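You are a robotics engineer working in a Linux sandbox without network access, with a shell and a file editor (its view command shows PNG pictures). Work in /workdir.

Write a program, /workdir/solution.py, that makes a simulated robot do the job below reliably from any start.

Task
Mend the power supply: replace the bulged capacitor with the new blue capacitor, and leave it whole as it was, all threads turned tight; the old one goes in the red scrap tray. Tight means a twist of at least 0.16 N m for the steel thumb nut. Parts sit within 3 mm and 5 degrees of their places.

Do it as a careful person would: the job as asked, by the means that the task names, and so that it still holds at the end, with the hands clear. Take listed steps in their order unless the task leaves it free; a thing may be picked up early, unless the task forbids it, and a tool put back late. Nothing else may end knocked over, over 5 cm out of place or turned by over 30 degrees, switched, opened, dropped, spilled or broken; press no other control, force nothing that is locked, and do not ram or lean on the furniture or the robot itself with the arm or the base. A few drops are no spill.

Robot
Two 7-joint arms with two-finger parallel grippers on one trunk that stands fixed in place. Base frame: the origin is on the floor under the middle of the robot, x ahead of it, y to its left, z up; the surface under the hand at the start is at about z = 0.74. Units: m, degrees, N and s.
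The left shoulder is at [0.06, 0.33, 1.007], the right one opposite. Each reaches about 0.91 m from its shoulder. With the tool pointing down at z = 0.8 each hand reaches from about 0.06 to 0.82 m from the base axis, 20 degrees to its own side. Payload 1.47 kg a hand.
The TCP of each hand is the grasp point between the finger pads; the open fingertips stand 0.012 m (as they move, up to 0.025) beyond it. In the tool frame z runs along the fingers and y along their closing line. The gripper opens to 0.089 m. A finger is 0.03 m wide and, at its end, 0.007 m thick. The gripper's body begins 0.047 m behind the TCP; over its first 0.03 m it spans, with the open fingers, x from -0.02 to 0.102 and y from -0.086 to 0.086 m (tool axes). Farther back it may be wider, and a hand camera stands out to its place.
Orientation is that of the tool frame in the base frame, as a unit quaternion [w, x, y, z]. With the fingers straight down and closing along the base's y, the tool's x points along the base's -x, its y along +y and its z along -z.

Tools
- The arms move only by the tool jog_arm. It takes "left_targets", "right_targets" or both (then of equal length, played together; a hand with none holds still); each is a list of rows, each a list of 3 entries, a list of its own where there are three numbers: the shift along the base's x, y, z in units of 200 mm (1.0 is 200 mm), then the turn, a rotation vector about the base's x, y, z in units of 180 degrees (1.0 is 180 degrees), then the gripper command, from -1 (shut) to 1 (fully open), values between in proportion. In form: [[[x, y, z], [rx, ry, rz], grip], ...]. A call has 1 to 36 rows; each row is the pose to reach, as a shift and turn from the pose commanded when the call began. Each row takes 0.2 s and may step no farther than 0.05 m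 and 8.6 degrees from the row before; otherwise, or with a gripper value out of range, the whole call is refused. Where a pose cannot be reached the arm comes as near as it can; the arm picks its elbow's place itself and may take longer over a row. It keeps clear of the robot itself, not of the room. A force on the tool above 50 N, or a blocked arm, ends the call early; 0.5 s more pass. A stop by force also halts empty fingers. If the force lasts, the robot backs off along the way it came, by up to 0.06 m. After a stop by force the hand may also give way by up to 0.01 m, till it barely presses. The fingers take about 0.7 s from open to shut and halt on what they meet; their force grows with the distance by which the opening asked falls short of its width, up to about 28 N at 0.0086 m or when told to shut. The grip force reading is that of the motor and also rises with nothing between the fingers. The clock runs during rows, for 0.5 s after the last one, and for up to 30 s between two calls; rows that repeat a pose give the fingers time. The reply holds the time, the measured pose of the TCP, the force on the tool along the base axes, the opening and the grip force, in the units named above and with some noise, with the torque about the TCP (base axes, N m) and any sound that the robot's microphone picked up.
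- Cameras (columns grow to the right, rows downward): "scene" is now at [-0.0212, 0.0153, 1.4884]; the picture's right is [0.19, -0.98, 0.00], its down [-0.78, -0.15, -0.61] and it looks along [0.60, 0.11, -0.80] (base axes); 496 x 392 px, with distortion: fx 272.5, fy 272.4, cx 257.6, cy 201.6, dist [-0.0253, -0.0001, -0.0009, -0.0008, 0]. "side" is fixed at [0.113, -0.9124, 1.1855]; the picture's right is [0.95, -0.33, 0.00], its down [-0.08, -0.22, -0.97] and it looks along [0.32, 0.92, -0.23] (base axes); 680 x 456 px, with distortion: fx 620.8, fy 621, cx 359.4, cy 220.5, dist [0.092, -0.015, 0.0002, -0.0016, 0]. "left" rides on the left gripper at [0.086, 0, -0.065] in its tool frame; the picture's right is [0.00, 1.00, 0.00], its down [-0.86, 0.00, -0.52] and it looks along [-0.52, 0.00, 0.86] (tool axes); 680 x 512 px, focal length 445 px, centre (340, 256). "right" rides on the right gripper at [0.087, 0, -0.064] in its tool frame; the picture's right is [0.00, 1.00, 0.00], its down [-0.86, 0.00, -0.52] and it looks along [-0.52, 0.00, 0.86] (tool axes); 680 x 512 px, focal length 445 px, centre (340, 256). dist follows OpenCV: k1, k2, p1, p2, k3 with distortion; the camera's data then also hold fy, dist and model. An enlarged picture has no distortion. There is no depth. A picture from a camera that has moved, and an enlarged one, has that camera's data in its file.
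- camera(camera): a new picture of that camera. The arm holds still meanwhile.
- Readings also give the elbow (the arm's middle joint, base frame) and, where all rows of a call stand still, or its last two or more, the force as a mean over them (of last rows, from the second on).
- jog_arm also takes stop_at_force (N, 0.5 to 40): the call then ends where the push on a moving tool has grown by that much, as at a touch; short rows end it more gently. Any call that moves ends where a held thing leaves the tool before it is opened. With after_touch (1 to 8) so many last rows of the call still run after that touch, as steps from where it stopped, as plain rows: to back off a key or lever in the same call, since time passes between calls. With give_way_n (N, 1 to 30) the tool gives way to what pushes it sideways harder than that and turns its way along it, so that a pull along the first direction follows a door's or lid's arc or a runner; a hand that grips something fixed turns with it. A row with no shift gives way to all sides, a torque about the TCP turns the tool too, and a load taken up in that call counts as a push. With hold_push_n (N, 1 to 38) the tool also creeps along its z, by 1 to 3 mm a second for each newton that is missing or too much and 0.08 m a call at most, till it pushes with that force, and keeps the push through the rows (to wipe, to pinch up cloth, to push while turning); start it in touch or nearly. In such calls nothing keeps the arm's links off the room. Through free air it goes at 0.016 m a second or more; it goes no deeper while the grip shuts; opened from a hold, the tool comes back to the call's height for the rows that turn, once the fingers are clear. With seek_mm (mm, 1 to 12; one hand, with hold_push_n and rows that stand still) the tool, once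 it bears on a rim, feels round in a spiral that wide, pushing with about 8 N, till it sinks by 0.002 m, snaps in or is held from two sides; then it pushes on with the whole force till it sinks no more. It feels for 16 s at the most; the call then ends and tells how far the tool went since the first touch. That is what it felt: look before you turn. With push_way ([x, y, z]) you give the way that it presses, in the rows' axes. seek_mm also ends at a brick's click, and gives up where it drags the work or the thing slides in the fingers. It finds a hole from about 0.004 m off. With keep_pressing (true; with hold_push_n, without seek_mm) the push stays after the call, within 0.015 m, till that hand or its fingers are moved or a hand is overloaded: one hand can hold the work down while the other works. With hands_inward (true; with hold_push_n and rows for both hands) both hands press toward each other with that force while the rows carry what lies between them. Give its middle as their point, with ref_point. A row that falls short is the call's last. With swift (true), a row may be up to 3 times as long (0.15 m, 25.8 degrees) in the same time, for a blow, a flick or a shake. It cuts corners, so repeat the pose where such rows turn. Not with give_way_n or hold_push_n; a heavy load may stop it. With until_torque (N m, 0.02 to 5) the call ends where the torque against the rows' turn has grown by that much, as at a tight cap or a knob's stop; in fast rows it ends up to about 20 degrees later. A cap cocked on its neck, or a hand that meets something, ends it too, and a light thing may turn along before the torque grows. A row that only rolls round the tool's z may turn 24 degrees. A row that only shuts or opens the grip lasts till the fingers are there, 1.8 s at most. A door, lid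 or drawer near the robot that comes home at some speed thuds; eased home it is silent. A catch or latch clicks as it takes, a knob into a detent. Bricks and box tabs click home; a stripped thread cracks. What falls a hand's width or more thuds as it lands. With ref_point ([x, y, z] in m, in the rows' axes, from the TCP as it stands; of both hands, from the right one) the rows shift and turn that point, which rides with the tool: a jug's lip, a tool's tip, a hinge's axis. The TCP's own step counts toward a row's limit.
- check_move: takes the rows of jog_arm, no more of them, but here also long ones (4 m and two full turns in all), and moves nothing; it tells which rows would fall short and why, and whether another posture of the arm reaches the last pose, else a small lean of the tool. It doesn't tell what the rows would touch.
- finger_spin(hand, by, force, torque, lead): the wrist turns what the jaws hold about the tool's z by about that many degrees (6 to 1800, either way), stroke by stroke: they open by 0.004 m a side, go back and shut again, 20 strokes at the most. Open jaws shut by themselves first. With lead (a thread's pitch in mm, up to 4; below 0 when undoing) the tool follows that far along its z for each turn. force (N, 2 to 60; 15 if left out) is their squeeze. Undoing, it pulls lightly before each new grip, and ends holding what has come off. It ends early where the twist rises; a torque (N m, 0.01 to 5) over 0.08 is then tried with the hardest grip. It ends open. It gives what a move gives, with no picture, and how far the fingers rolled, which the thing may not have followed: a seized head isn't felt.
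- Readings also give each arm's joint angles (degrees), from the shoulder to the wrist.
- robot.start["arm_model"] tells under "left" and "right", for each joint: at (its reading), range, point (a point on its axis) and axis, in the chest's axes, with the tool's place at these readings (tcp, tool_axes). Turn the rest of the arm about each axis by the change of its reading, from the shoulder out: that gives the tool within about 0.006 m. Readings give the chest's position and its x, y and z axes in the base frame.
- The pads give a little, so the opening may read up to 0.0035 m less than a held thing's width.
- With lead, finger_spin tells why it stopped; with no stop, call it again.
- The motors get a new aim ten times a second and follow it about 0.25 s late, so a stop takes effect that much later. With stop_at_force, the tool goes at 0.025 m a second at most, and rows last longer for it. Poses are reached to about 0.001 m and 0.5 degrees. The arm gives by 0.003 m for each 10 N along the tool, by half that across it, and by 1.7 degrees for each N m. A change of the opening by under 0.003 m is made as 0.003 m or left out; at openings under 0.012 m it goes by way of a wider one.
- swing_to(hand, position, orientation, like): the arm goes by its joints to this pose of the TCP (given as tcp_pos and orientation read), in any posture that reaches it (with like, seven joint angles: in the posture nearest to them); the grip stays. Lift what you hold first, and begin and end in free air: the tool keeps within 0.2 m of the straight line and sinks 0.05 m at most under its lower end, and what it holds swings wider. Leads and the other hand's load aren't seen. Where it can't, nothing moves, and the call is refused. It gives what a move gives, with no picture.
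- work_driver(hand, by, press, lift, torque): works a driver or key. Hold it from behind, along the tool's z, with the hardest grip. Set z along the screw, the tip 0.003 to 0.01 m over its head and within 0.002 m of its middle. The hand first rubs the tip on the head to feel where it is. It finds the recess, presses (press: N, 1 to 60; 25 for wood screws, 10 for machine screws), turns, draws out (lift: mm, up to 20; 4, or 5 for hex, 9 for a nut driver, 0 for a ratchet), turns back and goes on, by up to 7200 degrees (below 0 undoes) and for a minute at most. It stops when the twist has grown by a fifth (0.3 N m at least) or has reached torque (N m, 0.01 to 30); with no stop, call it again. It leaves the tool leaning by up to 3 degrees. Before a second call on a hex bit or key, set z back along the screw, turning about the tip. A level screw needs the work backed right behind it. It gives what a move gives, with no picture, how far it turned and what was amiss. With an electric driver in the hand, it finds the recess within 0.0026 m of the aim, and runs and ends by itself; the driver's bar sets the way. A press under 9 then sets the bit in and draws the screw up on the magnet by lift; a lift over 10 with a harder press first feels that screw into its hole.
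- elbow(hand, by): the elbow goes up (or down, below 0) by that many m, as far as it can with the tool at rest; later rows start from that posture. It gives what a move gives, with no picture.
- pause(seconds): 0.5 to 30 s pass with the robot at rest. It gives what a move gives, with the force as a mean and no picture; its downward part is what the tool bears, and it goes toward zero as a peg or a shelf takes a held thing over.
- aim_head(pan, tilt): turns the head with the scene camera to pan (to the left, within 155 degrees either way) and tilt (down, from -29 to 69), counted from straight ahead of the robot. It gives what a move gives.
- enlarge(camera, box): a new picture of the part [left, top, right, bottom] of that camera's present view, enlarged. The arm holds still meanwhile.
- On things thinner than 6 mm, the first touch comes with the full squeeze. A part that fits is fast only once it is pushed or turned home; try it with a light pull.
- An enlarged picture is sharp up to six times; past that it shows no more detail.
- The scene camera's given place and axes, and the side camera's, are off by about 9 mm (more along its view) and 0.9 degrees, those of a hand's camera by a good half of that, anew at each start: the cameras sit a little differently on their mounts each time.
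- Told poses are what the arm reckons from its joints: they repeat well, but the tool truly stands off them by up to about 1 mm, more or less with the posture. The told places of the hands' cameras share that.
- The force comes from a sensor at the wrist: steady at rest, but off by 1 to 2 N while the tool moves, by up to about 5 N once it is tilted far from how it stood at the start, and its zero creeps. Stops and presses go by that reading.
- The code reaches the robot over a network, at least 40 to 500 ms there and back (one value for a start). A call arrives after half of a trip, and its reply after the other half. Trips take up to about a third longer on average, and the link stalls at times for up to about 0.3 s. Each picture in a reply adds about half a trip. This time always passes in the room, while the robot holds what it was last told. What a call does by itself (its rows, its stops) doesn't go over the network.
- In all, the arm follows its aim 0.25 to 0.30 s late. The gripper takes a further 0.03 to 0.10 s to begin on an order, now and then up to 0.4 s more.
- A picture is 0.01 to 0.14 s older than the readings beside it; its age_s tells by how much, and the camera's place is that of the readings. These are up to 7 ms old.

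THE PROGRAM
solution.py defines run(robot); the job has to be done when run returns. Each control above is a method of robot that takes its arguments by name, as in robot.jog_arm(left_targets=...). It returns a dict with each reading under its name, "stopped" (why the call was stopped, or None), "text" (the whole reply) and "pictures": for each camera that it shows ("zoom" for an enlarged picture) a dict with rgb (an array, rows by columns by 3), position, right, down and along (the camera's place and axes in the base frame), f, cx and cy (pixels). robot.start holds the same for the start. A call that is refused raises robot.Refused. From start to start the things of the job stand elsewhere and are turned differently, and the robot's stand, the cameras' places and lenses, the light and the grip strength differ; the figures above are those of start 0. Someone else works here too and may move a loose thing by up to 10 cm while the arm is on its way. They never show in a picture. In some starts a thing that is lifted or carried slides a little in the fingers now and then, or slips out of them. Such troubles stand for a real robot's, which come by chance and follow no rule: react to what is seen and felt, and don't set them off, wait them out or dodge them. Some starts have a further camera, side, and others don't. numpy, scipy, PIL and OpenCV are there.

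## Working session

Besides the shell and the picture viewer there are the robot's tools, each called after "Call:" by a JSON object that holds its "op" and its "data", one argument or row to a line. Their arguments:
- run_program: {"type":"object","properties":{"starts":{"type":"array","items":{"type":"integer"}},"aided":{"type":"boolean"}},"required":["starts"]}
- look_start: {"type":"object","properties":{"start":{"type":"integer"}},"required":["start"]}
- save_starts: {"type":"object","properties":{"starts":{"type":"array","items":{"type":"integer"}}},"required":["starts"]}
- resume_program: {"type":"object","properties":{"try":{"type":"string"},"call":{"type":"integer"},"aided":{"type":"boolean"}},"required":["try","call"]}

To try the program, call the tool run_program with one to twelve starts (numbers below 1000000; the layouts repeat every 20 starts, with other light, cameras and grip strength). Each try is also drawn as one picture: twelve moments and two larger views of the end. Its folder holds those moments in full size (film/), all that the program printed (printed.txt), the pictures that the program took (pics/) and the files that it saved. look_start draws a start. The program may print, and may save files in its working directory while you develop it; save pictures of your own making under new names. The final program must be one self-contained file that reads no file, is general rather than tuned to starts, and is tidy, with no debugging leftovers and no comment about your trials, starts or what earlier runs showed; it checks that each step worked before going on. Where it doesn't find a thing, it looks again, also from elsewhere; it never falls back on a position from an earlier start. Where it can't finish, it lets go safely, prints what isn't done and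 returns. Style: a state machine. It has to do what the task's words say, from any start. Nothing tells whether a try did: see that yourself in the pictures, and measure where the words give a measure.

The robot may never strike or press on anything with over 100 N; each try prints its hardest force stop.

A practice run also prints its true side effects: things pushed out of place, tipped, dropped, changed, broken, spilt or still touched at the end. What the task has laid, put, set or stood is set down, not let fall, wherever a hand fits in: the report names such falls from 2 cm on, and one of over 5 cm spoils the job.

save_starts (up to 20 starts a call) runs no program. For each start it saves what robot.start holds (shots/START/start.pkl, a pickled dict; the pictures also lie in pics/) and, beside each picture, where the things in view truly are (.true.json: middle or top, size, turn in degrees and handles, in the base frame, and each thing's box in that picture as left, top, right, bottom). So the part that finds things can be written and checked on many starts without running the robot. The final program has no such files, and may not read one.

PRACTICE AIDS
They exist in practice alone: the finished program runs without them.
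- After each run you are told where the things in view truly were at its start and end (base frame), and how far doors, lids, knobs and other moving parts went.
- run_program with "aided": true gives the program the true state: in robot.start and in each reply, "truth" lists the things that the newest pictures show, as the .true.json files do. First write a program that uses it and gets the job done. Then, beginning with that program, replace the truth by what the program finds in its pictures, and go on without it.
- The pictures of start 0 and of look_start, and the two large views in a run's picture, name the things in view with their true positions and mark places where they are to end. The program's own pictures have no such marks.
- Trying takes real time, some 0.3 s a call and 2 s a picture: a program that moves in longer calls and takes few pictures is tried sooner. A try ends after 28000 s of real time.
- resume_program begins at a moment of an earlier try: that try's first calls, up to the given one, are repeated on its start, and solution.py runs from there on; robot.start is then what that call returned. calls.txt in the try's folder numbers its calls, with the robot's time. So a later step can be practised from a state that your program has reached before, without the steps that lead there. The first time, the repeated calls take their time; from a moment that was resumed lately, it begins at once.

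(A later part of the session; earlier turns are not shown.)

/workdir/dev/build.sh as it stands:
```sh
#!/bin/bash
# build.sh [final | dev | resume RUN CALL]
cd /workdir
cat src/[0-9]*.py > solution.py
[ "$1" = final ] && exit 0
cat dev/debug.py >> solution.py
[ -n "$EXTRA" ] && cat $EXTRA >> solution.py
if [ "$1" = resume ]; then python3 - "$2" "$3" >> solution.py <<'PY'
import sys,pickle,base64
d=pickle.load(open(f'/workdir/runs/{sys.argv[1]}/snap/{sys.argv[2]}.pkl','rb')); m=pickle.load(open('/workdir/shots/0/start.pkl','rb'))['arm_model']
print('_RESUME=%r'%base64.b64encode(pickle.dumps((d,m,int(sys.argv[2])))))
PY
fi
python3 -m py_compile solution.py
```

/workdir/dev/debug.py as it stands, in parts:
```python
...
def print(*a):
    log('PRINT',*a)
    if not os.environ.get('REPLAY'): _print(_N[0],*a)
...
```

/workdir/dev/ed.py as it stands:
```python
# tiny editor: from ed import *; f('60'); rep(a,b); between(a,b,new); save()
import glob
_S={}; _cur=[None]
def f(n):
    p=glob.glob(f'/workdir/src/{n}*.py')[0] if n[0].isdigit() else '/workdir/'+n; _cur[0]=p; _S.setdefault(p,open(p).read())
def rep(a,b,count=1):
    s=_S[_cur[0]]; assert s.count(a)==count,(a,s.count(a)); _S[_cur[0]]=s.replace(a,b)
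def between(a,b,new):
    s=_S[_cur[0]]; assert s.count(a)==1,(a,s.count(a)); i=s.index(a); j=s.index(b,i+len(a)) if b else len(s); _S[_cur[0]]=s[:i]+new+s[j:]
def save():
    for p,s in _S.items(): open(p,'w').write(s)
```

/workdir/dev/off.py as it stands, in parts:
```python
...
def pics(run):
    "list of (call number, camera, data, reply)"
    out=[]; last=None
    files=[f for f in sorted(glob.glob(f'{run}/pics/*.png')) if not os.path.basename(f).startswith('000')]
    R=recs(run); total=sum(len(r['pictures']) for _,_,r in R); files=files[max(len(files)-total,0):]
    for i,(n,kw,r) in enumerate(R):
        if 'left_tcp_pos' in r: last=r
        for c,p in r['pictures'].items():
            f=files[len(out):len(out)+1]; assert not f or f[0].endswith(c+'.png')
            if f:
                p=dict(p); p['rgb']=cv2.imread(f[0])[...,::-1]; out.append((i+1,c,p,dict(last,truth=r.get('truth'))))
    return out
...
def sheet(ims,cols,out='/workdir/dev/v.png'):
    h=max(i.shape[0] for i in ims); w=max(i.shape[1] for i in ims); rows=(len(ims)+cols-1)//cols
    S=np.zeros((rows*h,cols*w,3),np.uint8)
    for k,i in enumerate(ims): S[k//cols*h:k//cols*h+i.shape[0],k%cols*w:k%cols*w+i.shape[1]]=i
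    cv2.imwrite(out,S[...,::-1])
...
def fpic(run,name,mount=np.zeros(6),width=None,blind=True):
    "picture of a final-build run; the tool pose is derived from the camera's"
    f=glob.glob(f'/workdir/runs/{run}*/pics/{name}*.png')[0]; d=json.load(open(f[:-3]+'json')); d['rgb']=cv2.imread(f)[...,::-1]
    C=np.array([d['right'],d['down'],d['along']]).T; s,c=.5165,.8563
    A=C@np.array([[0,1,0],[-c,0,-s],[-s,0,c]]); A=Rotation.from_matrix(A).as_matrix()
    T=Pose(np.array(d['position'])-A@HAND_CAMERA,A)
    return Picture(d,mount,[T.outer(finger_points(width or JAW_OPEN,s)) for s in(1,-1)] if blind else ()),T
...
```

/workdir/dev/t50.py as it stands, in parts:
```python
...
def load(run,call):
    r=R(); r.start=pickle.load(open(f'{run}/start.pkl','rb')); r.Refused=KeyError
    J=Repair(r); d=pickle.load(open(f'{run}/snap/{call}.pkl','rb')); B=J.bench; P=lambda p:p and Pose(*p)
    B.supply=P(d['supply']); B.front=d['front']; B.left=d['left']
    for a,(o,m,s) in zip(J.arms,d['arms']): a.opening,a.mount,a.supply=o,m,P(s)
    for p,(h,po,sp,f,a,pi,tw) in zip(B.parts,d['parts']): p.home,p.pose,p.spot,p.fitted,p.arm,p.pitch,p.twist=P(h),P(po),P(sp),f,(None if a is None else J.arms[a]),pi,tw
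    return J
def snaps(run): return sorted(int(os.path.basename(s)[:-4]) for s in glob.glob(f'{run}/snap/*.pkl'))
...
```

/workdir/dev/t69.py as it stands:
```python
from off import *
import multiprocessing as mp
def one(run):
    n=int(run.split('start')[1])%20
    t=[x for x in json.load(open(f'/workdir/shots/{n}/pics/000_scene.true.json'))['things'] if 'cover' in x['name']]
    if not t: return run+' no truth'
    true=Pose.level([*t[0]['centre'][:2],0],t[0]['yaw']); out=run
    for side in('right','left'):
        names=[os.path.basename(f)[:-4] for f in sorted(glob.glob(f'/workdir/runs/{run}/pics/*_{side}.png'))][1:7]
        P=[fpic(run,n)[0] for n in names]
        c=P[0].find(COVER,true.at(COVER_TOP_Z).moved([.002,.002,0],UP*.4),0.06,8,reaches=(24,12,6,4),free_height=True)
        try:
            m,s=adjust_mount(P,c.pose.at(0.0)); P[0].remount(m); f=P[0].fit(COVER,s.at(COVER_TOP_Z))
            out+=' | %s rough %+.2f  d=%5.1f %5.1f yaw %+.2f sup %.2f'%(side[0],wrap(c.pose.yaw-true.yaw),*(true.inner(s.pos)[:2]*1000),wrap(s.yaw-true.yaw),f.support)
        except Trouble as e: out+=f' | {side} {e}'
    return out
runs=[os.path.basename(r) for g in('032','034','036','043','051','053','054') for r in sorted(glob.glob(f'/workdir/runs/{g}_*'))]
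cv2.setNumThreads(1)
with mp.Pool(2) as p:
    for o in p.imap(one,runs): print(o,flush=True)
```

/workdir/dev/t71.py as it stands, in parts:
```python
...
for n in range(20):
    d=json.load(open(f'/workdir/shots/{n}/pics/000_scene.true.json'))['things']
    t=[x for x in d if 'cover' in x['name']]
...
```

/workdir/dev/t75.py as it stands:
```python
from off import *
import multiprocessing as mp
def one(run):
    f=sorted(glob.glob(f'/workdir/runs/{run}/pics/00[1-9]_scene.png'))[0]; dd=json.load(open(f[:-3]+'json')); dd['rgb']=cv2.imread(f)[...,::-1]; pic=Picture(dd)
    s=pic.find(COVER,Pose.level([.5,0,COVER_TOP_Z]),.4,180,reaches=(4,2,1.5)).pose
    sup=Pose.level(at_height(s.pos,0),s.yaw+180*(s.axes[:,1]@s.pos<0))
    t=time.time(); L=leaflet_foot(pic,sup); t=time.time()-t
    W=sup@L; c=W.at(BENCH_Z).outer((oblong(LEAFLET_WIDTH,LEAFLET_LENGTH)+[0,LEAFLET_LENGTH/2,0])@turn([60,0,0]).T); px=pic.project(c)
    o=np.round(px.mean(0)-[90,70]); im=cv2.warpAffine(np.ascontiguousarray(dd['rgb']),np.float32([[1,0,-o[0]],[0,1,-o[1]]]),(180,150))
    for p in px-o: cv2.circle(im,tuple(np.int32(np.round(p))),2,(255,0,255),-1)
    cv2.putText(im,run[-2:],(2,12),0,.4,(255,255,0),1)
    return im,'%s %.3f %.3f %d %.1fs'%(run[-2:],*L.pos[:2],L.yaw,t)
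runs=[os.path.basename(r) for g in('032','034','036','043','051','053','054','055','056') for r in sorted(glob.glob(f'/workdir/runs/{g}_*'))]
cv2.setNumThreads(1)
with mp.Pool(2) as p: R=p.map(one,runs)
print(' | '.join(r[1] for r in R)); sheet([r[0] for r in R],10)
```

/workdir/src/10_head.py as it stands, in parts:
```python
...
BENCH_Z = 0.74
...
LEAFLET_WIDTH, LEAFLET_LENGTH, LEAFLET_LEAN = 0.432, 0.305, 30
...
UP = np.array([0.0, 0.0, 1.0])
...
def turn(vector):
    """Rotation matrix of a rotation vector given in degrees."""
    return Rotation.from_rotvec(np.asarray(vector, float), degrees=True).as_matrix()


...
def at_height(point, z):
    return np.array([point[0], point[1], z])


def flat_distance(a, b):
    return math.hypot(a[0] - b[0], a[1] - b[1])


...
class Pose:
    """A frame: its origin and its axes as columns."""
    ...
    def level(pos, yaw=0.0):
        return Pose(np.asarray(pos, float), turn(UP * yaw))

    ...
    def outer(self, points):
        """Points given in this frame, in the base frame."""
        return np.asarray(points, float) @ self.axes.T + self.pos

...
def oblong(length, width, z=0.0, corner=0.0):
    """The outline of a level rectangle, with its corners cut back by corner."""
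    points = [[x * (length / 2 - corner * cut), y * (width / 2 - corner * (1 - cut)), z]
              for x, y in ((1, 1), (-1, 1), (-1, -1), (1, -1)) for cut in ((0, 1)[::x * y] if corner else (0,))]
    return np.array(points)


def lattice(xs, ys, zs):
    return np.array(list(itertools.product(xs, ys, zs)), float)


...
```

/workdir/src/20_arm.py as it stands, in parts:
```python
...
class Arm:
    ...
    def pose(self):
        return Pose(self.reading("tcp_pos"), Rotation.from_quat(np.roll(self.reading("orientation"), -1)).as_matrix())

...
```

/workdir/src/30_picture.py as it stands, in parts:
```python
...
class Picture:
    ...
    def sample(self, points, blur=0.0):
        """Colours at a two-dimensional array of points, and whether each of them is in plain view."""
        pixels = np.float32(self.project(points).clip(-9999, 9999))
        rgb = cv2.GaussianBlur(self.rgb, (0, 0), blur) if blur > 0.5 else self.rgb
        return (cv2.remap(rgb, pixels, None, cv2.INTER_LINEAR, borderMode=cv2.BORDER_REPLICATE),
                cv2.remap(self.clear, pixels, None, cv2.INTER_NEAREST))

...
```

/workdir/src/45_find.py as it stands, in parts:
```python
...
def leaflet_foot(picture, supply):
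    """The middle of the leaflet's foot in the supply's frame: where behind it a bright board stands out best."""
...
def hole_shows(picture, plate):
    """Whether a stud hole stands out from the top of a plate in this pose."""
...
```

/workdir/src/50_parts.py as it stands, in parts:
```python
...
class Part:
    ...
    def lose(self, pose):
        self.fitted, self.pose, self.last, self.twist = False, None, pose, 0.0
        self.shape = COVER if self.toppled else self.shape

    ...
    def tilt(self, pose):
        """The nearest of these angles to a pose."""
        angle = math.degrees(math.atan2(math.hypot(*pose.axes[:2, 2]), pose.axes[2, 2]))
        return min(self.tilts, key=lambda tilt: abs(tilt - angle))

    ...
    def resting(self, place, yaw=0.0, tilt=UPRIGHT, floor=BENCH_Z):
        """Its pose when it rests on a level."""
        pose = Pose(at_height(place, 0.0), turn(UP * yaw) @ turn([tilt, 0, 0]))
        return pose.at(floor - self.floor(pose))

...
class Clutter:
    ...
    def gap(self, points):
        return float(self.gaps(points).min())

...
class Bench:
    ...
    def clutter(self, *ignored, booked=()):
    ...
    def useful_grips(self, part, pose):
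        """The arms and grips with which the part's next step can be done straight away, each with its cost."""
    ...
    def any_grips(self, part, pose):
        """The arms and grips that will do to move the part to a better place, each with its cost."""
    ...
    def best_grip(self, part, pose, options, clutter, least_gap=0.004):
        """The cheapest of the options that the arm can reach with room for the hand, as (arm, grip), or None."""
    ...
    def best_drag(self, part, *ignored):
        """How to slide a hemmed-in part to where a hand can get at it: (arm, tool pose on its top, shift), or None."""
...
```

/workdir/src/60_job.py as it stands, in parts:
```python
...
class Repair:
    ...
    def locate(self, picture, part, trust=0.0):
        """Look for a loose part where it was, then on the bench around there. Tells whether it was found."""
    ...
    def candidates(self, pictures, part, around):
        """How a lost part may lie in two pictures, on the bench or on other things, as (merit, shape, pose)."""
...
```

View /workdir/dev/v.png

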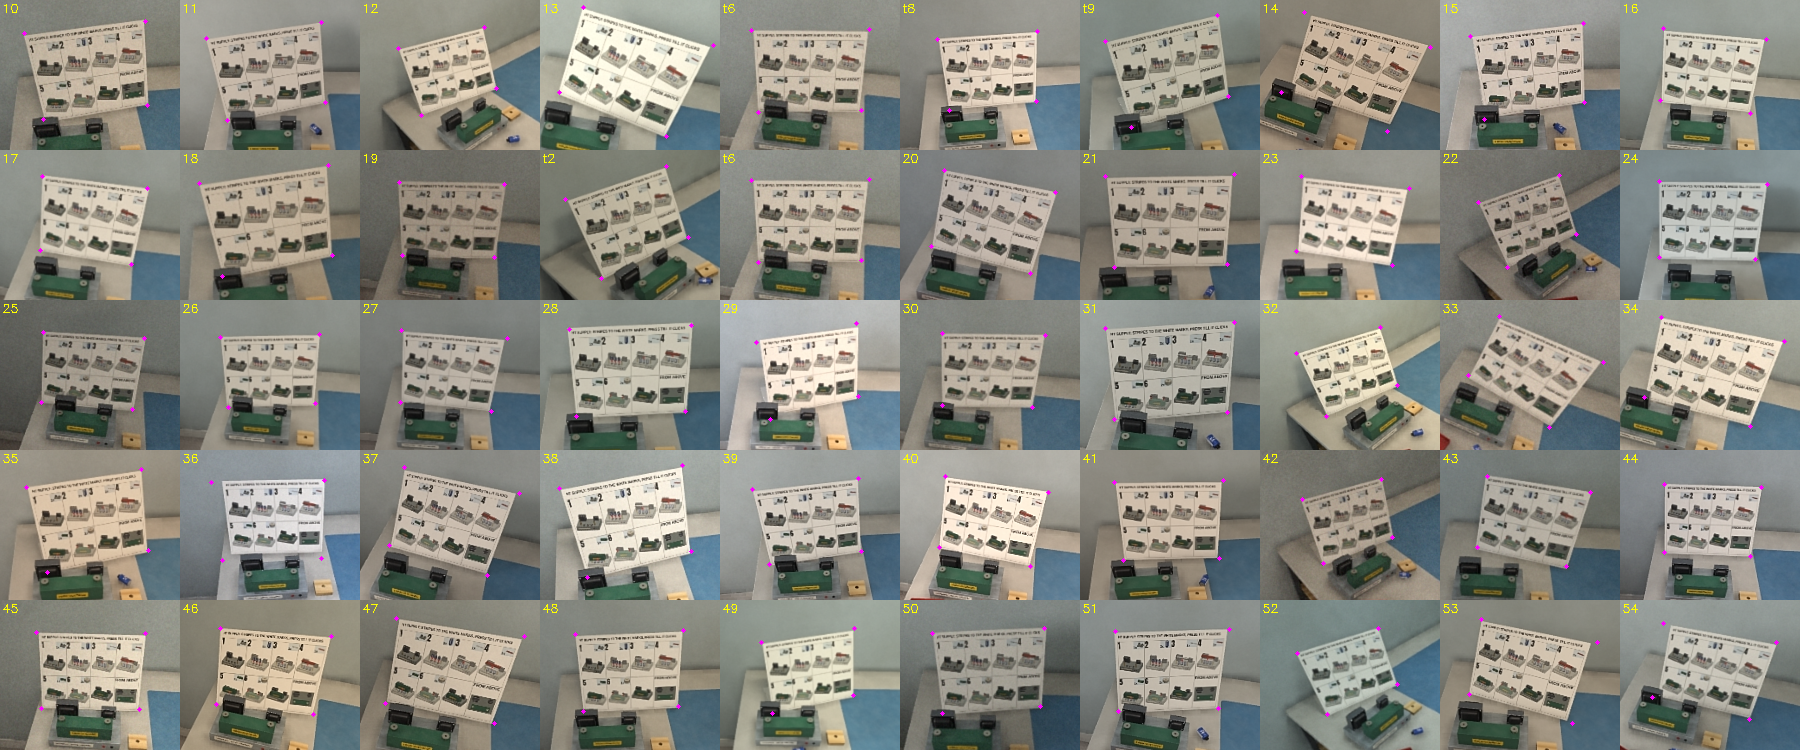

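```bash
cd /workdir && PYTHONPATH=dev python3 - <<'E'
from ed import *
f('45')
between('def leaflet_foot(','def hole_shows(','''def leaflet_foot(picture, supply):
    """The middle of the leaflet's foot in the supply's frame: where behind it a bright board stands out best."""
    def border(margin):
        corners = oblong(LEAFLET_WIDTH + 2 * margin, LEAFLET_LENGTH + 2 * margin) + [0, LEAFLET_LENGTH / 2, 0]
        return np.vstack(np.linspace(corners, np.roll(corners, 1, axis=0), 12)[1:-1]) @ turn([90 - LEAFLET_LEAN, 0, 0]).T

    places, options = lattice(np.arange(-0.12, 0.24, 0.007), np.arange(0.17, 0.38, 0.007), (BENCH_Z,)), []
    for yaw, scale in itertools.product(range(-25, 26, 2), (0.94, 0.96, 0.98, 1.0, 1.02, 1.04)):
        inside, outside = (picture.sample(supply.outer(places[:, None] + scale * border(margin) @ turn(UP * yaw).T))[0]
                           for margin in (-0.005, 0.007))
        scores = np.log((inside.mean(axis=2) + 8) / (outside.mean(axis=2) + 8)).clip(-0.15, 0.15).mean(axis=1)
        options.append((scores.max(), Pose.level(at_height(places[scores.argmax()], 0.0), yaw)))
    return max(options, key=lambda option: option[0])[1]


''')
save()
E
cd dev; time OMP_NUM_THREADS=1 python3 t75.py | tr '|' '\n' | sed 's/^ //; s/^t/0/' | awk '{k=$1%20; a[k]=a[k]" | "$1": "$2" "$3" "$4} END{for(k=0;k<20;k++)print a[k]}'; OMP_NUM_THREADS=1 sed -i "s/'053','054')/'053','054','055','056')/" t69.py;  OMP_NUM_THREADS=1 python3 t69.py | awk '{print $1,$10,$12,$21,$23}' | sed 's/_start/ /' | cut -d' ' -f2- | paste -sd'|'
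```

```text
 | 20: 0.027 0.233 -5 | 40: 0.034 0.233 -5
 | 21: 0.118 0.233 -3 | 41: 0.104 0.233 -5
 | 02: 0.111 0.198 -9 | 22: 0.111 0.205 -9 | 42: 0.118 0.205 -7
 | 23: 0.132 0.247 -15 | 43: 0.132 0.261 -15
 | 24: 0.048 0.282 1 | 44: 0.034 0.282 1
 | 25: 0.013 0.191 5 | 45: 0.006 0.191 5
 | 06: 0.041 0.198 10 | 06: 0.034 0.191 9 | 26: 0.041 0.198 10 | 46: 0.041 0.198 10
 | 27: 0.055 0.219 -3 | 47: 0.055 0.219 -5
 | 08: 0.104 0.226 -1 | 28: 0.118 0.226 3 | 48: 0.111 0.226 1
 | 09: 0.132 0.226 17 | 29: 0.132 0.226 15 | 49: 0.139 0.219 17
 | 10: 0.104 0.240 5 | 30: 0.111 0.240 7 | 50: 0.111 0.247 7
 | 11: 0.041 0.233 15 | 31: 0.048 0.240 17 | 51: 0.048 0.240 17
 | 12: 0.097 0.247 -15 | 32: 0.097 0.247 -13 | 52: 0.104 0.261 -13
 | 13: 0.083 0.226 -15 | 33: 0.090 0.219 -15 | 53: 0.083 0.219 -17
 | 14: 0.132 0.184 -1 | 34: 0.132 0.198 -1 | 54: 0.125 0.191 -1
 | 15: 0.111 0.219 13 | 35: 0.111 0.226 13
 | 16: 0.020 0.233 -3 | 36: 0.027 0.226 -3
 | 17: 0.048 0.261 -3 | 37: 0.048 0.247 -5
 | 18: 0.097 0.219 7 | 38: 0.097 0.219 7
 | 19: 0.034 0.212 5 | 39: 0.041 0.212 7
10 +0.06 0.72 +0.15 0.75|11 +0.06 0.74 -0.07 0.70|12 -0.10 0.72 +0.03 0.71|13 -0.05 0.77 +0.04 0.84|6 -0.15 0.78 +0.14 0.73|8 -0.02 0.79 +0.11 0.76|9 +0.03 0.80 -0.06 0.77|14 -0.12 0.69 +0.06 0.85|15 +0.08 0.85 +0.06 0.80|16 +0.20 0.89 +0.10 0.71|17 +0.07 0.75 +0.15 0.81|18 -0.05 0.67 +0.09 0.76|19 +0.10 0.85 -0.04 0.76|2 -0.10 0.73 +0.08 0.72|6 -0.18 0.89 +0.14 0.81|20 +0.22 0.72 -0.08 0.85|21 +0.00 0.85 -0.11 0.82|23 +0.06 0.63 -0.06 0.85|22 -0.04 0.76 +0.08 0.68|24 -0.01 0.68 +0.12 0.84|25 -0.06 0.68 -0.02 0.72|26 -0.06 0.73 +0.32 0.78|27 -0.09 0.85 -0.02 0.78|28 -0.21 0.65 -0.09 0.79|29 -0.11 0.88 -0.08 0.77|30 -0.00 0.76 -0.05 0.80|31 +0.10 0.77 -0.01 0.68|32 +0.04 0.72 +0.11 0.68|33 +0.06 0.86 +0.03 0.69|34 +0.13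 0.71 +0.06 0.82|35 +0.10 0.90 -0.03 0.77|36 +0.00 0.87 -0.10 0.86|37 -0.32 0.60 +0.07 0.81|38 -0.13 0.85 +0.04 0.75|39 +0.15 0.81 +0.16 0.64|40 -0.06 0.73 +0.01 0.76|41 +0.07 0.81 +0.08 0.69|42 +0.22 0.79 -0.19 0.73|43 +0.03 0.83 +0.22 0.83|44 -0.02 0.88 +0.16 0.81|45 -0.01 0.86 +0.08 0.78|46 +0.12 0.84 -0.08 0.78|47 +0.05 0.86 -0.04 0.82|48 +0.20 0.75 +0.05 0.77|49 +0.27 0.72 -0.07 0.83|50 +0.22 0.71 -0.08 0.78|51 +0.11 0.71 +0.03 0.84|52 -0.00 0.87 -0.08 0.70|53 +0.03 0.75 +0.15 0.81|54 -0.08 0.73 -0.07 0.65
real	1m13.700s
user	2m10.396s
sys	0m1.233s
```

```bash
cd /workdir/dev && sed -n 1,30p t50.py; cat > t76.py <<'E'
from t50 import *
run='/workdir/runs/051_start32'
ss=snaps(run); J=load(run,ss[-1]); B=J.bench
r='056_start52'; m,s=np.array([-0.0053,0.0019,0.0029,-0.4894,-0.0199,-0.2497]),B.supply
B.leaflet=Pose.level([.104,.261,0],-13)
B.tray.pose=B.tray.resting([.473,-.017,0],-77)
nut=B.nuts[0]; nut.lose(Pose.level(B.supply.outer([-.17,.09,.754])))
P=[fpic(r,n,m)[0] for n in('416_left','418_left')]
c=J.candidates(P,nut,nut.last); print([(round(a,2),p.pos,nut.tilt(p)) for a,_,p in c])
nut.pose=max(c,key=lambda x:x[0])[2]
print(B.best_grip(nut,nut.pose,B.useful_grips(nut,nut.pose),B.clutter(nut)), B.best_grip(nut,nut.pose,B.any_grips(nut,nut.pose),B.clutter(nut),-.003))
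nut.pose=nut.last; print(J.locate(fpic(r,'414_left',m,width=.038)[0],nut),nut.pose and nut.pose.pos)
# nut at the leaflet's foot, in several places
for x in(-.2,-.1,0,.1,.2):
    out=''
    for y in(-.015,-.025,-.04,-.06):
        nut.pose=nut.resting((B.supply@B.leaflet).outer([x,y,0]))
        if B.clutter(nut).gap(nut.pose.outer(nut.points))<-.008: out+=' --'; continue
        g=B.best_grip(nut,nut.pose,B.any_grips(nut,nut.pose),B.clutter(nut),-.003)
        out+=' %s'%('grip' if g else 'drag' if B.best_drag(nut) else 'none')
    print(x,out)
E
python3 t76.py
```

```text
# offline dead ends: random flat drops among the parked things
from off import *
import random, copy
class R: pass
def load(run,call):
    r=R(); r.start=pickle.load(open(f'{run}/start.pkl','rb')); r.Refused=KeyError
    J=Repair(r); d=pickle.load(open(f'{run}/snap/{call}.pkl','rb')); B=J.bench; P=lambda p:p and Pose(*p)
    B.supply=P(d['supply']); B.front=d['front']; B.left=d['left']
    for a,(o,m,s) in zip(J.arms,d['arms']): a.opening,a.mount,a.supply=o,m,P(s)
    for p,(h,po,sp,f,a,pi,tw) in zip(B.parts,d['parts']): p.home,p.pose,p.spot,p.fitted,p.arm,p.pitch,p.twist=P(h),P(po),P(sp),f,(None if a is None else J.arms[a]),pi,tw
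    return J
def snaps(run): return sorted(int(os.path.basename(s)[:-4]) for s in glob.glob(f'{run}/snap/*.pkl'))
def plot(B,text,old=None):
    im=np.full((260,340,3),90,np.uint8)
    def px(P): q=B.supply.inner(P); return np.int32(np.stack([(q[...,0]+.27)*440,(.24-q[...,1])*440],-1))
    cv2.rectangle(im,tuple(px(B.supply.outer([-B.left,-B.front,0])).tolist()),(430,0),(200,200,190),-1)
    for f,h in B.clutter().boxes:
        P=f.outer(lattice((-1,1),(-1,1),(-1,1))*h); cv2.polylines(im,[cv2.convexHull(px(P))],True,(0,0,0),1)
    if old:
        f,h=old; P=f.outer(lattice((-1,1),(-1,1),(-1,1))*h); cv2.polylines(im,[cv2.convexHull(px(P))],True,(255,0,0),1)
    cv2.putText(im,text,(2,12),0,0.42,(255,255,0),1); return im
def chain(J,part):
    B=J.bench; log=[]
    for it in range(8):
        t=next((p for p in B.parts if p.in_the_way),part); J.part=t
        g=B.best_grip(t,t.pose,B.any_grips(t,t.pose),B.clutter(t),-0.003)
        if g:
            if t is part: return True,log
            arm,grip=g; hold=t.pose.inverse()@t.tool_pose(t.pose,grip); t.spot=t.pose; t.in_the_way=False; t.hemmed_in_by=()
            spot=B.parking_spot(t,arm,hold,t.tilt(t.pose))
[(np.float64(1.05), array([0.6619, 0.2895, 0.754 ]), 0), (np.float64(1.1), array([0.6616, 0.2896, 0.754 ]), 0), (np.float64(0.72), array([0.6614, 0.2893, 0.74  ]), 180)]
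(<off.Arm object at 0x7f9761ba8050>, Grip(yaw=200, pitch=0, slide=0.0, play=0.007, deeper=0.0, righting=0)) (<off.Arm object at 0x7f9761ba8050>, Grip(yaw=200, pitch=0, slide=0, play=0.007, deeper=0.0, righting=0))
True [0.662  0.2901 0.754 ]
-0.2  -- none grip grip
-0.1  -- none grip grip
0  -- none none none
0.1  -- none none none
0.2  -- none none none
```

```bash
cd /workdir && awk 'length>130 {print FILENAME": "FNR}' src/*.py; dev/build.sh final; python3 -m py_compile solution.py; cp solution.py dev/build_057.py
```

```text
(no output)
```

Call:
{"op": "run_program", "data": {
  "starts": [55,56,57,58,62]
}}

```text
start 55: the program ran to its end; ended at 822 s after 356 calls; force stops 0; side effects: none; picture: runs/057_start55/film.png
truly, at the start (base frame, m): green capacitor cover middle [0.595, 0.015, 0.821], turned -90.0 degrees; blue capacitor middle [0.689, -0.178, 0.753], turned 42.0 degrees; steel thumb nut middle [0.595, 0.097, 0.858], turned -90.0 degrees; steel thumb nut middle [0.595, -0.067, 0.858], turned -90.0 degrees; red scrap tray top [0.431, 0.029, 0.744], turned -114.0 degrees; red scrap tray middle [0.431, 0.029, 0.754], turned -114.0 degrees; power supply chassis middle [0.64, 0.015, 0.8], turned -90.0 degrees; small plywood block middle [0.6, -0.19, 0.749], turned -90.0 degrees
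truly, at the end (base frame, m): green capacitor cover middle [0.595, 0.015, 0.821], turned -90.0 degrees; blue capacitor middle [0.595, 0.015, 0.81], turned -90.0 degrees; steel thumb nut middle [0.594, 0.097, 0.858], turned 47.0 degrees; steel thumb nut middle [0.595, -0.067, 0.858], turned 154.0 degrees; bulged capacitor middle [0.431, 0.028, 0.771], turned -100.0 degrees; red scrap tray top [0.431, 0.029, 0.744], turned -114.0 degrees
fetch: the load left the left hand
The supply is mended: left thumb nut 0.30 N m, right thumb nut 0.27 N m

start 56: the program ran to its end; ended at 825 s after 342 calls; force stops 0; side effects: none; picture: runs/057_start56/film.png
truly, at the start (base frame, m): green capacitor cover middle [0.545, 0.015, 0.821], turned -90.0 degrees; blue capacitor middle [0.452, -0.068, 0.753], turned -117.0 degrees; steel thumb nut middle [0.545, 0.097, 0.858], turned -90.0 degrees; steel thumb nut middle [0.545, -0.067, 0.858], turned -90.0 degrees; red scrap tray top [0.341, 0.026, 0.744], turned -79.0 degrees; red scrap tray middle [0.341, 0.026, 0.754], turned -79.0 degrees; small plywood block middle [0.55, -0.19, 0.749], turned -90.0 degrees
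truly, at the end (base frame, m): green capacitor cover middle [0.545, 0.014, 0.821], turned -90.0 degrees; blue capacitor middle [0.545, 0.015, 0.81], turned -90.0 degrees; steel thumb nut middle [0.545, 0.097, 0.858], turned 111.0 degrees; steel thumb nut middle [0.545, -0.067, 0.858], turned 75.0 degrees; bulged capacitor middle [0.341, 0.025, 0.771], turned -100.0 degrees; red scrap tray top [0.341, 0.026, 0.744], turned -79.0 degrees
fetch: the left jaws stand at 0 mm, not at 47
The supply is mended: left thumb nut 0.22 N m, right thumb nut 0.22 N m

start 57: the program ran to its end; ended at 849 s after 330 calls; force stops 0; side effects: none; picture: runs/057_start57/film.png
truly, at the start (base frame, m): green capacitor cover middle [0.495, 0.165, 0.821], turned -90.0 degrees; blue capacitor middle [0.414, -0.08, 0.753], turned -24.0 degrees; steel thumb nut middle [0.495, 0.247, 0.858], turned -90.0 degrees; steel thumb nut middle [0.495, 0.083, 0.858], turned -90.0 degrees; red scrap tray top [0.304, 0.215, 0.744], turned -94.0 degrees; red scrap tray middle [0.304, 0.215, 0.754], turned -94.0 degrees; power supply chassis middle [0.54, 0.165, 0.8], turned -90.0 degrees; small plywood block middle [0.5, -0.04, 0.749], turned -90.0 degrees
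truly, at the end (base frame, m): green capacitor cover middle [0.494, 0.165, 0.821], turned -90.0 degrees; blue capacitor middle [0.494, 0.165, 0.81], turned -90.0 degrees; steel thumb nut middle [0.494, 0.247, 0.858], turned 126.0 degrees; steel thumb nut middle [0.494, 0.083, 0.858], turned -148.0 degrees; bulged capacitor middle [0.305, 0.215, 0.771], turned -90.0 degrees; red scrap tray top [0.304, 0.215, 0.744], turned -94.0 degrees; red scrap tray middle [0.304, 0.215, 0.754], turned -94.0 degrees
The supply is mended: left thumb nut 0.26 N m, right thumb nut 0.23 N m

start 58: the program ran to its end; ended at 856 s after 328 calls; force stops 0; side effects: none; picture: runs/057_start58/film.png
truly, at the start (base frame, m): green capacitor cover middle [0.495, 0.015, 0.821], turned -90.0 degrees; blue capacitor middle [0.405, -0.192, 0.753], turned -4.0 degrees; steel thumb nut middle [0.495, 0.097, 0.858], turned -90.0 degrees; steel thumb nut middle [0.495, -0.067, 0.858], turned -90.0 degrees; red scrap tray top [0.315, 0.023, 0.744], turned -77.0 degrees; power supply chassis middle [0.54, 0.015, 0.8], turned -90.0 degrees; small plywood block middle [0.5, -0.19, 0.749], turned -90.0 degrees; red scrap tray middle [0.315, 0.023, 0.754], turned -77.0 degrees
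truly, at the end (base frame, m): green capacitor cover middle [0.495, 0.014, 0.821], turned -90.0 degrees; blue capacitor middle [0.495, 0.015, 0.811], turned -89.0 degrees; steel thumb nut middle [0.495, 0.097, 0.858], turned 50.0 degrees; steel thumb nut middle [0.495, -0.067, 0.858], turned 173.0 degrees; bulged capacitor middle [0.314, 0.022, 0.771], turned -100.0 degrees; red scrap tray top [0.315, 0.023, 0.744], turned -77.0 degrees; small plywood block middle [0.5, -0.19, 0.749], turned -90.0 degrees
The supply is mended: left thumb nut 0.24 N m, right thumb nut 0.22 N m

start 62: the program ran to its end; ended at 1002 s after 398 calls; force stops 0; side effects: none; picture: runs/057_start62/film.png
truly, at the start (base frame, m): green capacitor cover middle [0.658, 0.042, 0.821], turned -45.0 degrees; blue capacitor middle [0.713, -0.123, 0.753], turned -180.0 degrees; steel thumb nut middle [0.6, 0.1, 0.858], turned -45.0 degrees; steel thumb nut middle [0.716, -0.016, 0.858], turned -45.0 degrees; red scrap tray top [0.487, 0.008, 0.744], turned -81.0 degrees; red scrap tray middle [0.487, 0.008, 0.754], turned -81.0 degrees; power supply chassis middle [0.689, 0.074, 0.8], turned -45.0 degrees
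truly, at the end (base frame, m): green capacitor cover middle [0.658, 0.042, 0.821], turned -45.0 degrees; blue capacitor middle [0.657, 0.042, 0.811], turned -45.0 degrees; steel thumb nut middle [0.599, 0.1, 0.858], turned 115.0 degrees; steel thumb nut middle [0.715, -0.016, 0.858], turned 28.0 degrees; bulged capacitor middle [0.486, 0.007, 0.771], turned -60.0 degrees; red scrap tray top [0.487, 0.008, 0.744], turned -81.0 degrees
fetch: the load left the left hand
The supply is mended: left thumb nut 0.25 N m, right thumb nut 0.24 N m
```

```bash
cd /workdir && cp solution.py dev/fallback_057.py
```

```text
(no output)
```

Call:
{"op": "run_program", "data": {
  "starts": [59,60,61,63,72]
}}

```text
start 59: the program ran to its end; ended at 816 s after 344 calls; force stops 0; side effects: none; picture: runs/058_start59/film.png
truly, at the start (base frame, m): green capacitor cover middle [0.495, 0.065, 0.821], turned -90.0 degrees; blue capacitor middle [0.414, -0.103, 0.753], turned 82.0 degrees; steel thumb nut middle [0.495, 0.147, 0.858], turned -90.0 degrees; steel thumb nut middle [0.495, -0.017, 0.858], turned -90.0 degrees; red scrap tray top [0.349, 0.126, 0.744], turned -78.0 degrees; red scrap tray middle [0.349, 0.126, 0.754], turned -78.0 degrees; small plywood block middle [0.5, -0.14, 0.749], turned -90.0 degrees; power supply chassis middle [0.54, 0.065, 0.8], turned -90.0 degrees
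truly, at the end (base frame, m): green capacitor cover middle [0.495, 0.064, 0.821], turned -90.0 degrees; blue capacitor middle [0.495, 0.065, 0.81], turned -89.0 degrees; steel thumb nut middle [0.495, 0.147, 0.858], turned -166.0 degrees; steel thumb nut middle [0.495, -0.017, 0.858], turned -105.0 degrees; bulged capacitor middle [0.351, 0.126, 0.771], turned -91.0 degrees; red scrap tray top [0.349, 0.126, 0.744], turned -78.0 degrees
park: the load left the right hand
lift_off: the load left the left hand
The supply is mended: left thumb nut 0.22 N m, right thumb nut 0.27 N m

start 60: the program ran to its end; ended at 727 s after 305 calls; force stops 0; side effects: none; picture: runs/058_start60/film.png
truly, at the start (base frame, m): green capacitor cover middle [0.545, 0.165, 0.821], turned -90.0 degrees; blue capacitor middle [0.457, 0.005, 0.753], turned -39.0 degrees; steel thumb nut middle [0.545, 0.247, 0.858], turned -90.0 degrees; steel thumb nut middle [0.545, 0.083, 0.858], turned -90.0 degrees; red scrap tray top [0.424, 0.287, 0.744], turned -81.0 degrees; red scrap tray middle [0.424, 0.287, 0.754], turned -81.0 degrees; small plywood block middle [0.55, -0.04, 0.749], turned -90.0 degrees; power supply chassis middle [0.59, 0.165, 0.8], turned -90.0 degrees
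truly, at the end (base frame, m): green capacitor cover middle [0.544, 0.165, 0.821], turned -90.0 degrees; blue capacitor middle [0.544, 0.165, 0.811], turned -90.0 degrees; steel thumb nut middle [0.544, 0.247, 0.858], turned 48.0 degrees; steel thumb nut middle [0.544, 0.083, 0.858], turned -127.0 degrees; bulged capacitor middle [0.423, 0.287, 0.771], turned -80.0 degrees; red scrap tray top [0.424, 0.287, 0.744], turned -81.0 degrees; red scrap tray middle [0.424, 0.287, 0.754], turned -81.0 degrees
The supply is mended: left thumb nut 0.25 N m, right thumb nut 0.24 N m

start 61: the program ran to its end; ended at 787 s after 316 calls; force stops 0; side effects: none; picture: runs/058_start61/film.png
truly, at the start (base frame, m): green capacitor cover middle [0.545, 0.065, 0.821], turned -90.0 degrees; blue capacitor middle [0.623, -0.181, 0.753], turned -31.0 degrees; steel thumb nut middle [0.545, 0.147, 0.858], turned -90.0 degrees; steel thumb nut middle [0.545, -0.017, 0.858], turned -90.0 degrees; red scrap tray top [0.358, 0.073, 0.744], turned -57.0 degrees; red scrap tray middle [0.358, 0.073, 0.754], turned -57.0 degrees; small plywood block middle [0.55, -0.14, 0.749], turned -90.0 degrees; power supply chassis middle [0.59, 0.065, 0.8], turned -90.0 degrees
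truly, at the end (base frame, m): green capacitor cover middle [0.545, 0.065, 0.821], turned -90.0 degrees; blue capacitor middle [0.545, 0.065, 0.81], turned -90.0 degrees; steel thumb nut middle [0.545, 0.147, 0.858], turned -89.0 degrees; steel thumb nut middle [0.545, -0.017, 0.858], turned -166.0 degrees; bulged capacitor middle [0.357, 0.074, 0.771], turned -100.0 degrees; red scrap tray top [0.358, 0.073, 0.744], turned -57.0 degrees
The supply is mended: left thumb nut 0.25 N m, right thumb nut 0.22 N m

start 63: the program ran to its end; ended at 953 s after 357 calls; force stops 0; side effects: none; picture: runs/058_start63/film.png
truly, at the start (base frame, m): green capacitor cover middle [0.545, 0.015, 0.821], turned -90.0 degrees; blue capacitor middle [0.485, -0.152, 0.753], turned 31.0 degrees; steel thumb nut middle [0.545, 0.097, 0.858], turned -90.0 degrees; steel thumb nut middle [0.545, -0.067, 0.858], turned -90.0 degrees; red scrap tray top [0.362, 0.003, 0.744], turned -77.0 degrees; power supply chassis middle [0.59, 0.015, 0.8], turned -90.0 degrees; red scrap tray middle [0.362, 0.003, 0.754], turned -77.0 degrees; small plywood block middle [0.55, -0.19, 0.749], turned -90.0 degrees
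truly, at the end (base frame, m): green capacitor cover middle [0.545, 0.015, 0.821], turned -90.0 degrees; blue capacitor middle [0.545, 0.015, 0.81], turned -90.0 degrees; steel thumb nut middle [0.545, 0.097, 0.858], turned 134.0 degrees; steel thumb nut middle [0.545, -0.067, 0.858], turned 97.0 degrees; bulged capacitor middle [0.359, 0.002, 0.771], turned -100.0 degrees; red scrap tray top [0.362, 0.003, 0.744], turned -77.0 degrees
fetch: the right jaws stand at 0 mm, not at 27
The supply is mended: left thumb nut 0.25 N m, right thumb nut 0.24 N m

start 72: the program ran to its end; ended at 979 s after 369 calls; force stops 0; side effects: none; picture: runs/058_start72/film.png
truly, at the start (base frame, m): green capacitor cover middle [0.658, 0.042, 0.821], turned -45.0 degrees; blue capacitor middle [0.636, -0.101, 0.753], turned 106.0 degrees; steel thumb nut middle [0.6, 0.1, 0.858], turned -45.0 degrees; steel thumb nut middle [0.716, -0.016, 0.858], turned -45.0 degrees; red scrap tray top [0.475, -0.015, 0.744], turned -75.0 degrees; red scrap tray middle [0.475, -0.015, 0.754], turned -75.0 degrees
truly, at the end (base frame, m): green capacitor cover middle [0.658, 0.043, 0.821], turned -45.0 degrees; blue capacitor middle [0.658, 0.042, 0.81], turned -45.0 degrees; steel thumb nut middle [0.6, 0.1, 0.858], turned 83.0 degrees; steel thumb nut middle [0.715, -0.016, 0.858], turned -3.0 degrees; bulged capacitor middle [0.476, -0.014, 0.771], turned -60.0 degrees; red scrap tray top [0.475, -0.015, 0.744], turned -75.0 degrees
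The supply is mended: left thumb nut 0.26 N m, right thumb nut 0.24 N m
```

```bash
cd /workdir; cd dev; cat > t77.py <<'E'
from off import *
ims=[]
runs=sorted(glob.glob('/workdir/runs/05[78]_*'))
for r in runs:
    fs=[f for f in sorted(glob.glob(r+'/pics/*.png')) if 'left' in f[-9:] or 'right' in f[-10:]][2:]
    n=int(r.split('start')[1])%20
    t=[x for x in json.load(open(f'/workdir/shots/{n}/pics/000_scene.true.json'))['things'] if 'cover' in x['name']][0]
    got=[]
    for f in fs:
        pic,T=fpic(os.path.basename(r),os.path.basename(f)[:-4],blind=False)
        if flat_distance(T.pos,t['centre'])<.025 and .875<T.pos[2]<.93: got.append(f)
    row=[]
    for f in got[-7:]:
        if True:
            im=cv2.resize(cv2.imread(f)[...,::-1][:,170:510],None,fx=.33,fy=.33,interpolation=cv2.INTER_AREA); im=np.ascontiguousarray(im)
            cv2.putText(im,r[-2:]+':'+os.path.basename(f)[:3],(2,12),0,.4,(255,255,0),1); row.append(im)
    ims+=row+[row[0]*0]*(7-len(row))
sheet(ims,14)
E
python3 t77.py
```

```text
(no output)
```

View /workdir/dev/v.png

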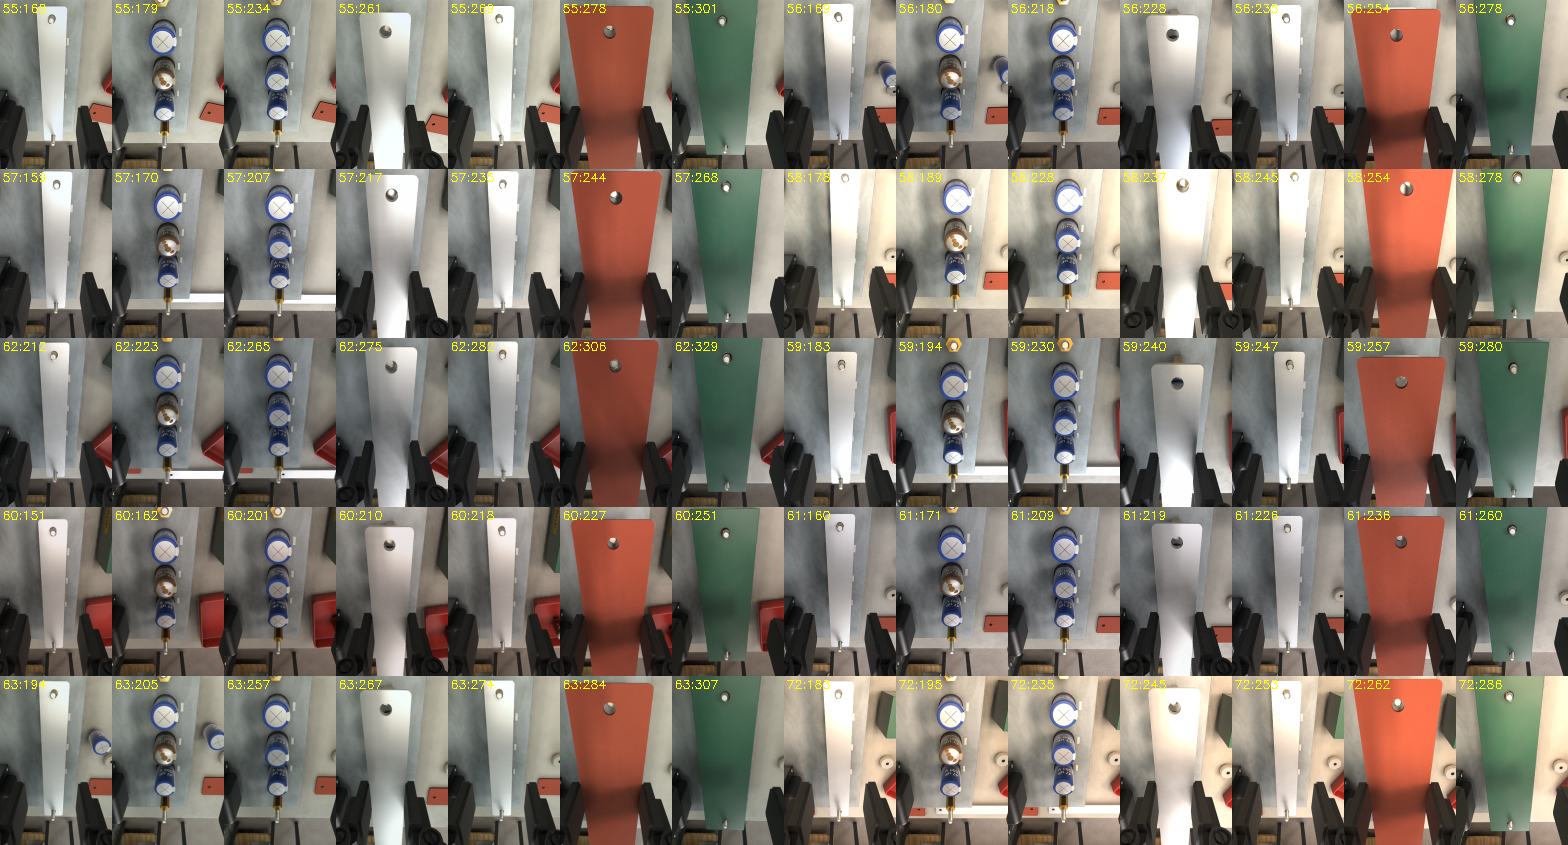

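```bash
cd /workdir && cmp solution.py runs/058_start72/solution.py && cmp solution.py runs/057_start55/solution.py && echo same; grep -n "#" solution.py | grep -v "# ----" | cut -c1-160; grep -n -i "open(\|pickle\|truth\|trial \|start [0-9]\|debug\|todo\|import os\|import sys\|time\.sleep" solution.py; python3 - <<'E'
import ast,re,collections
s=open('/workdir/solution.py').read(); t=ast.parse(s)
words=collections.Counter(re.findall(r'[A-Za-z_]\w*',s))
names=set()
for n in ast.walk(t):
    if isinstance(n,(ast.FunctionDef,ast.ClassDef)): names.add(n.name)
    if isinstance(n,ast.Name) and isinstance(n.ctx,ast.Store): names.add(n.id)
    if isinstance(n,ast.alias): names.add(n.name)
print('used once:',sorted(n for n in names if words[n]==1 and n.upper() not in words))
E
```

```text
same
48:FAILURES = Trouble, ValueError, IndexError, ArithmeticError, cv2.error  # the last four: a picture that nothing can be fitted to
698:LABEL = oblong(0.1, 0.02) - [0, 0.0017, 0]  # on both sides of the cover, a little toward its opening
625:                trial = shifted(change)
used once: ['__matmul__', 'numpy']
```

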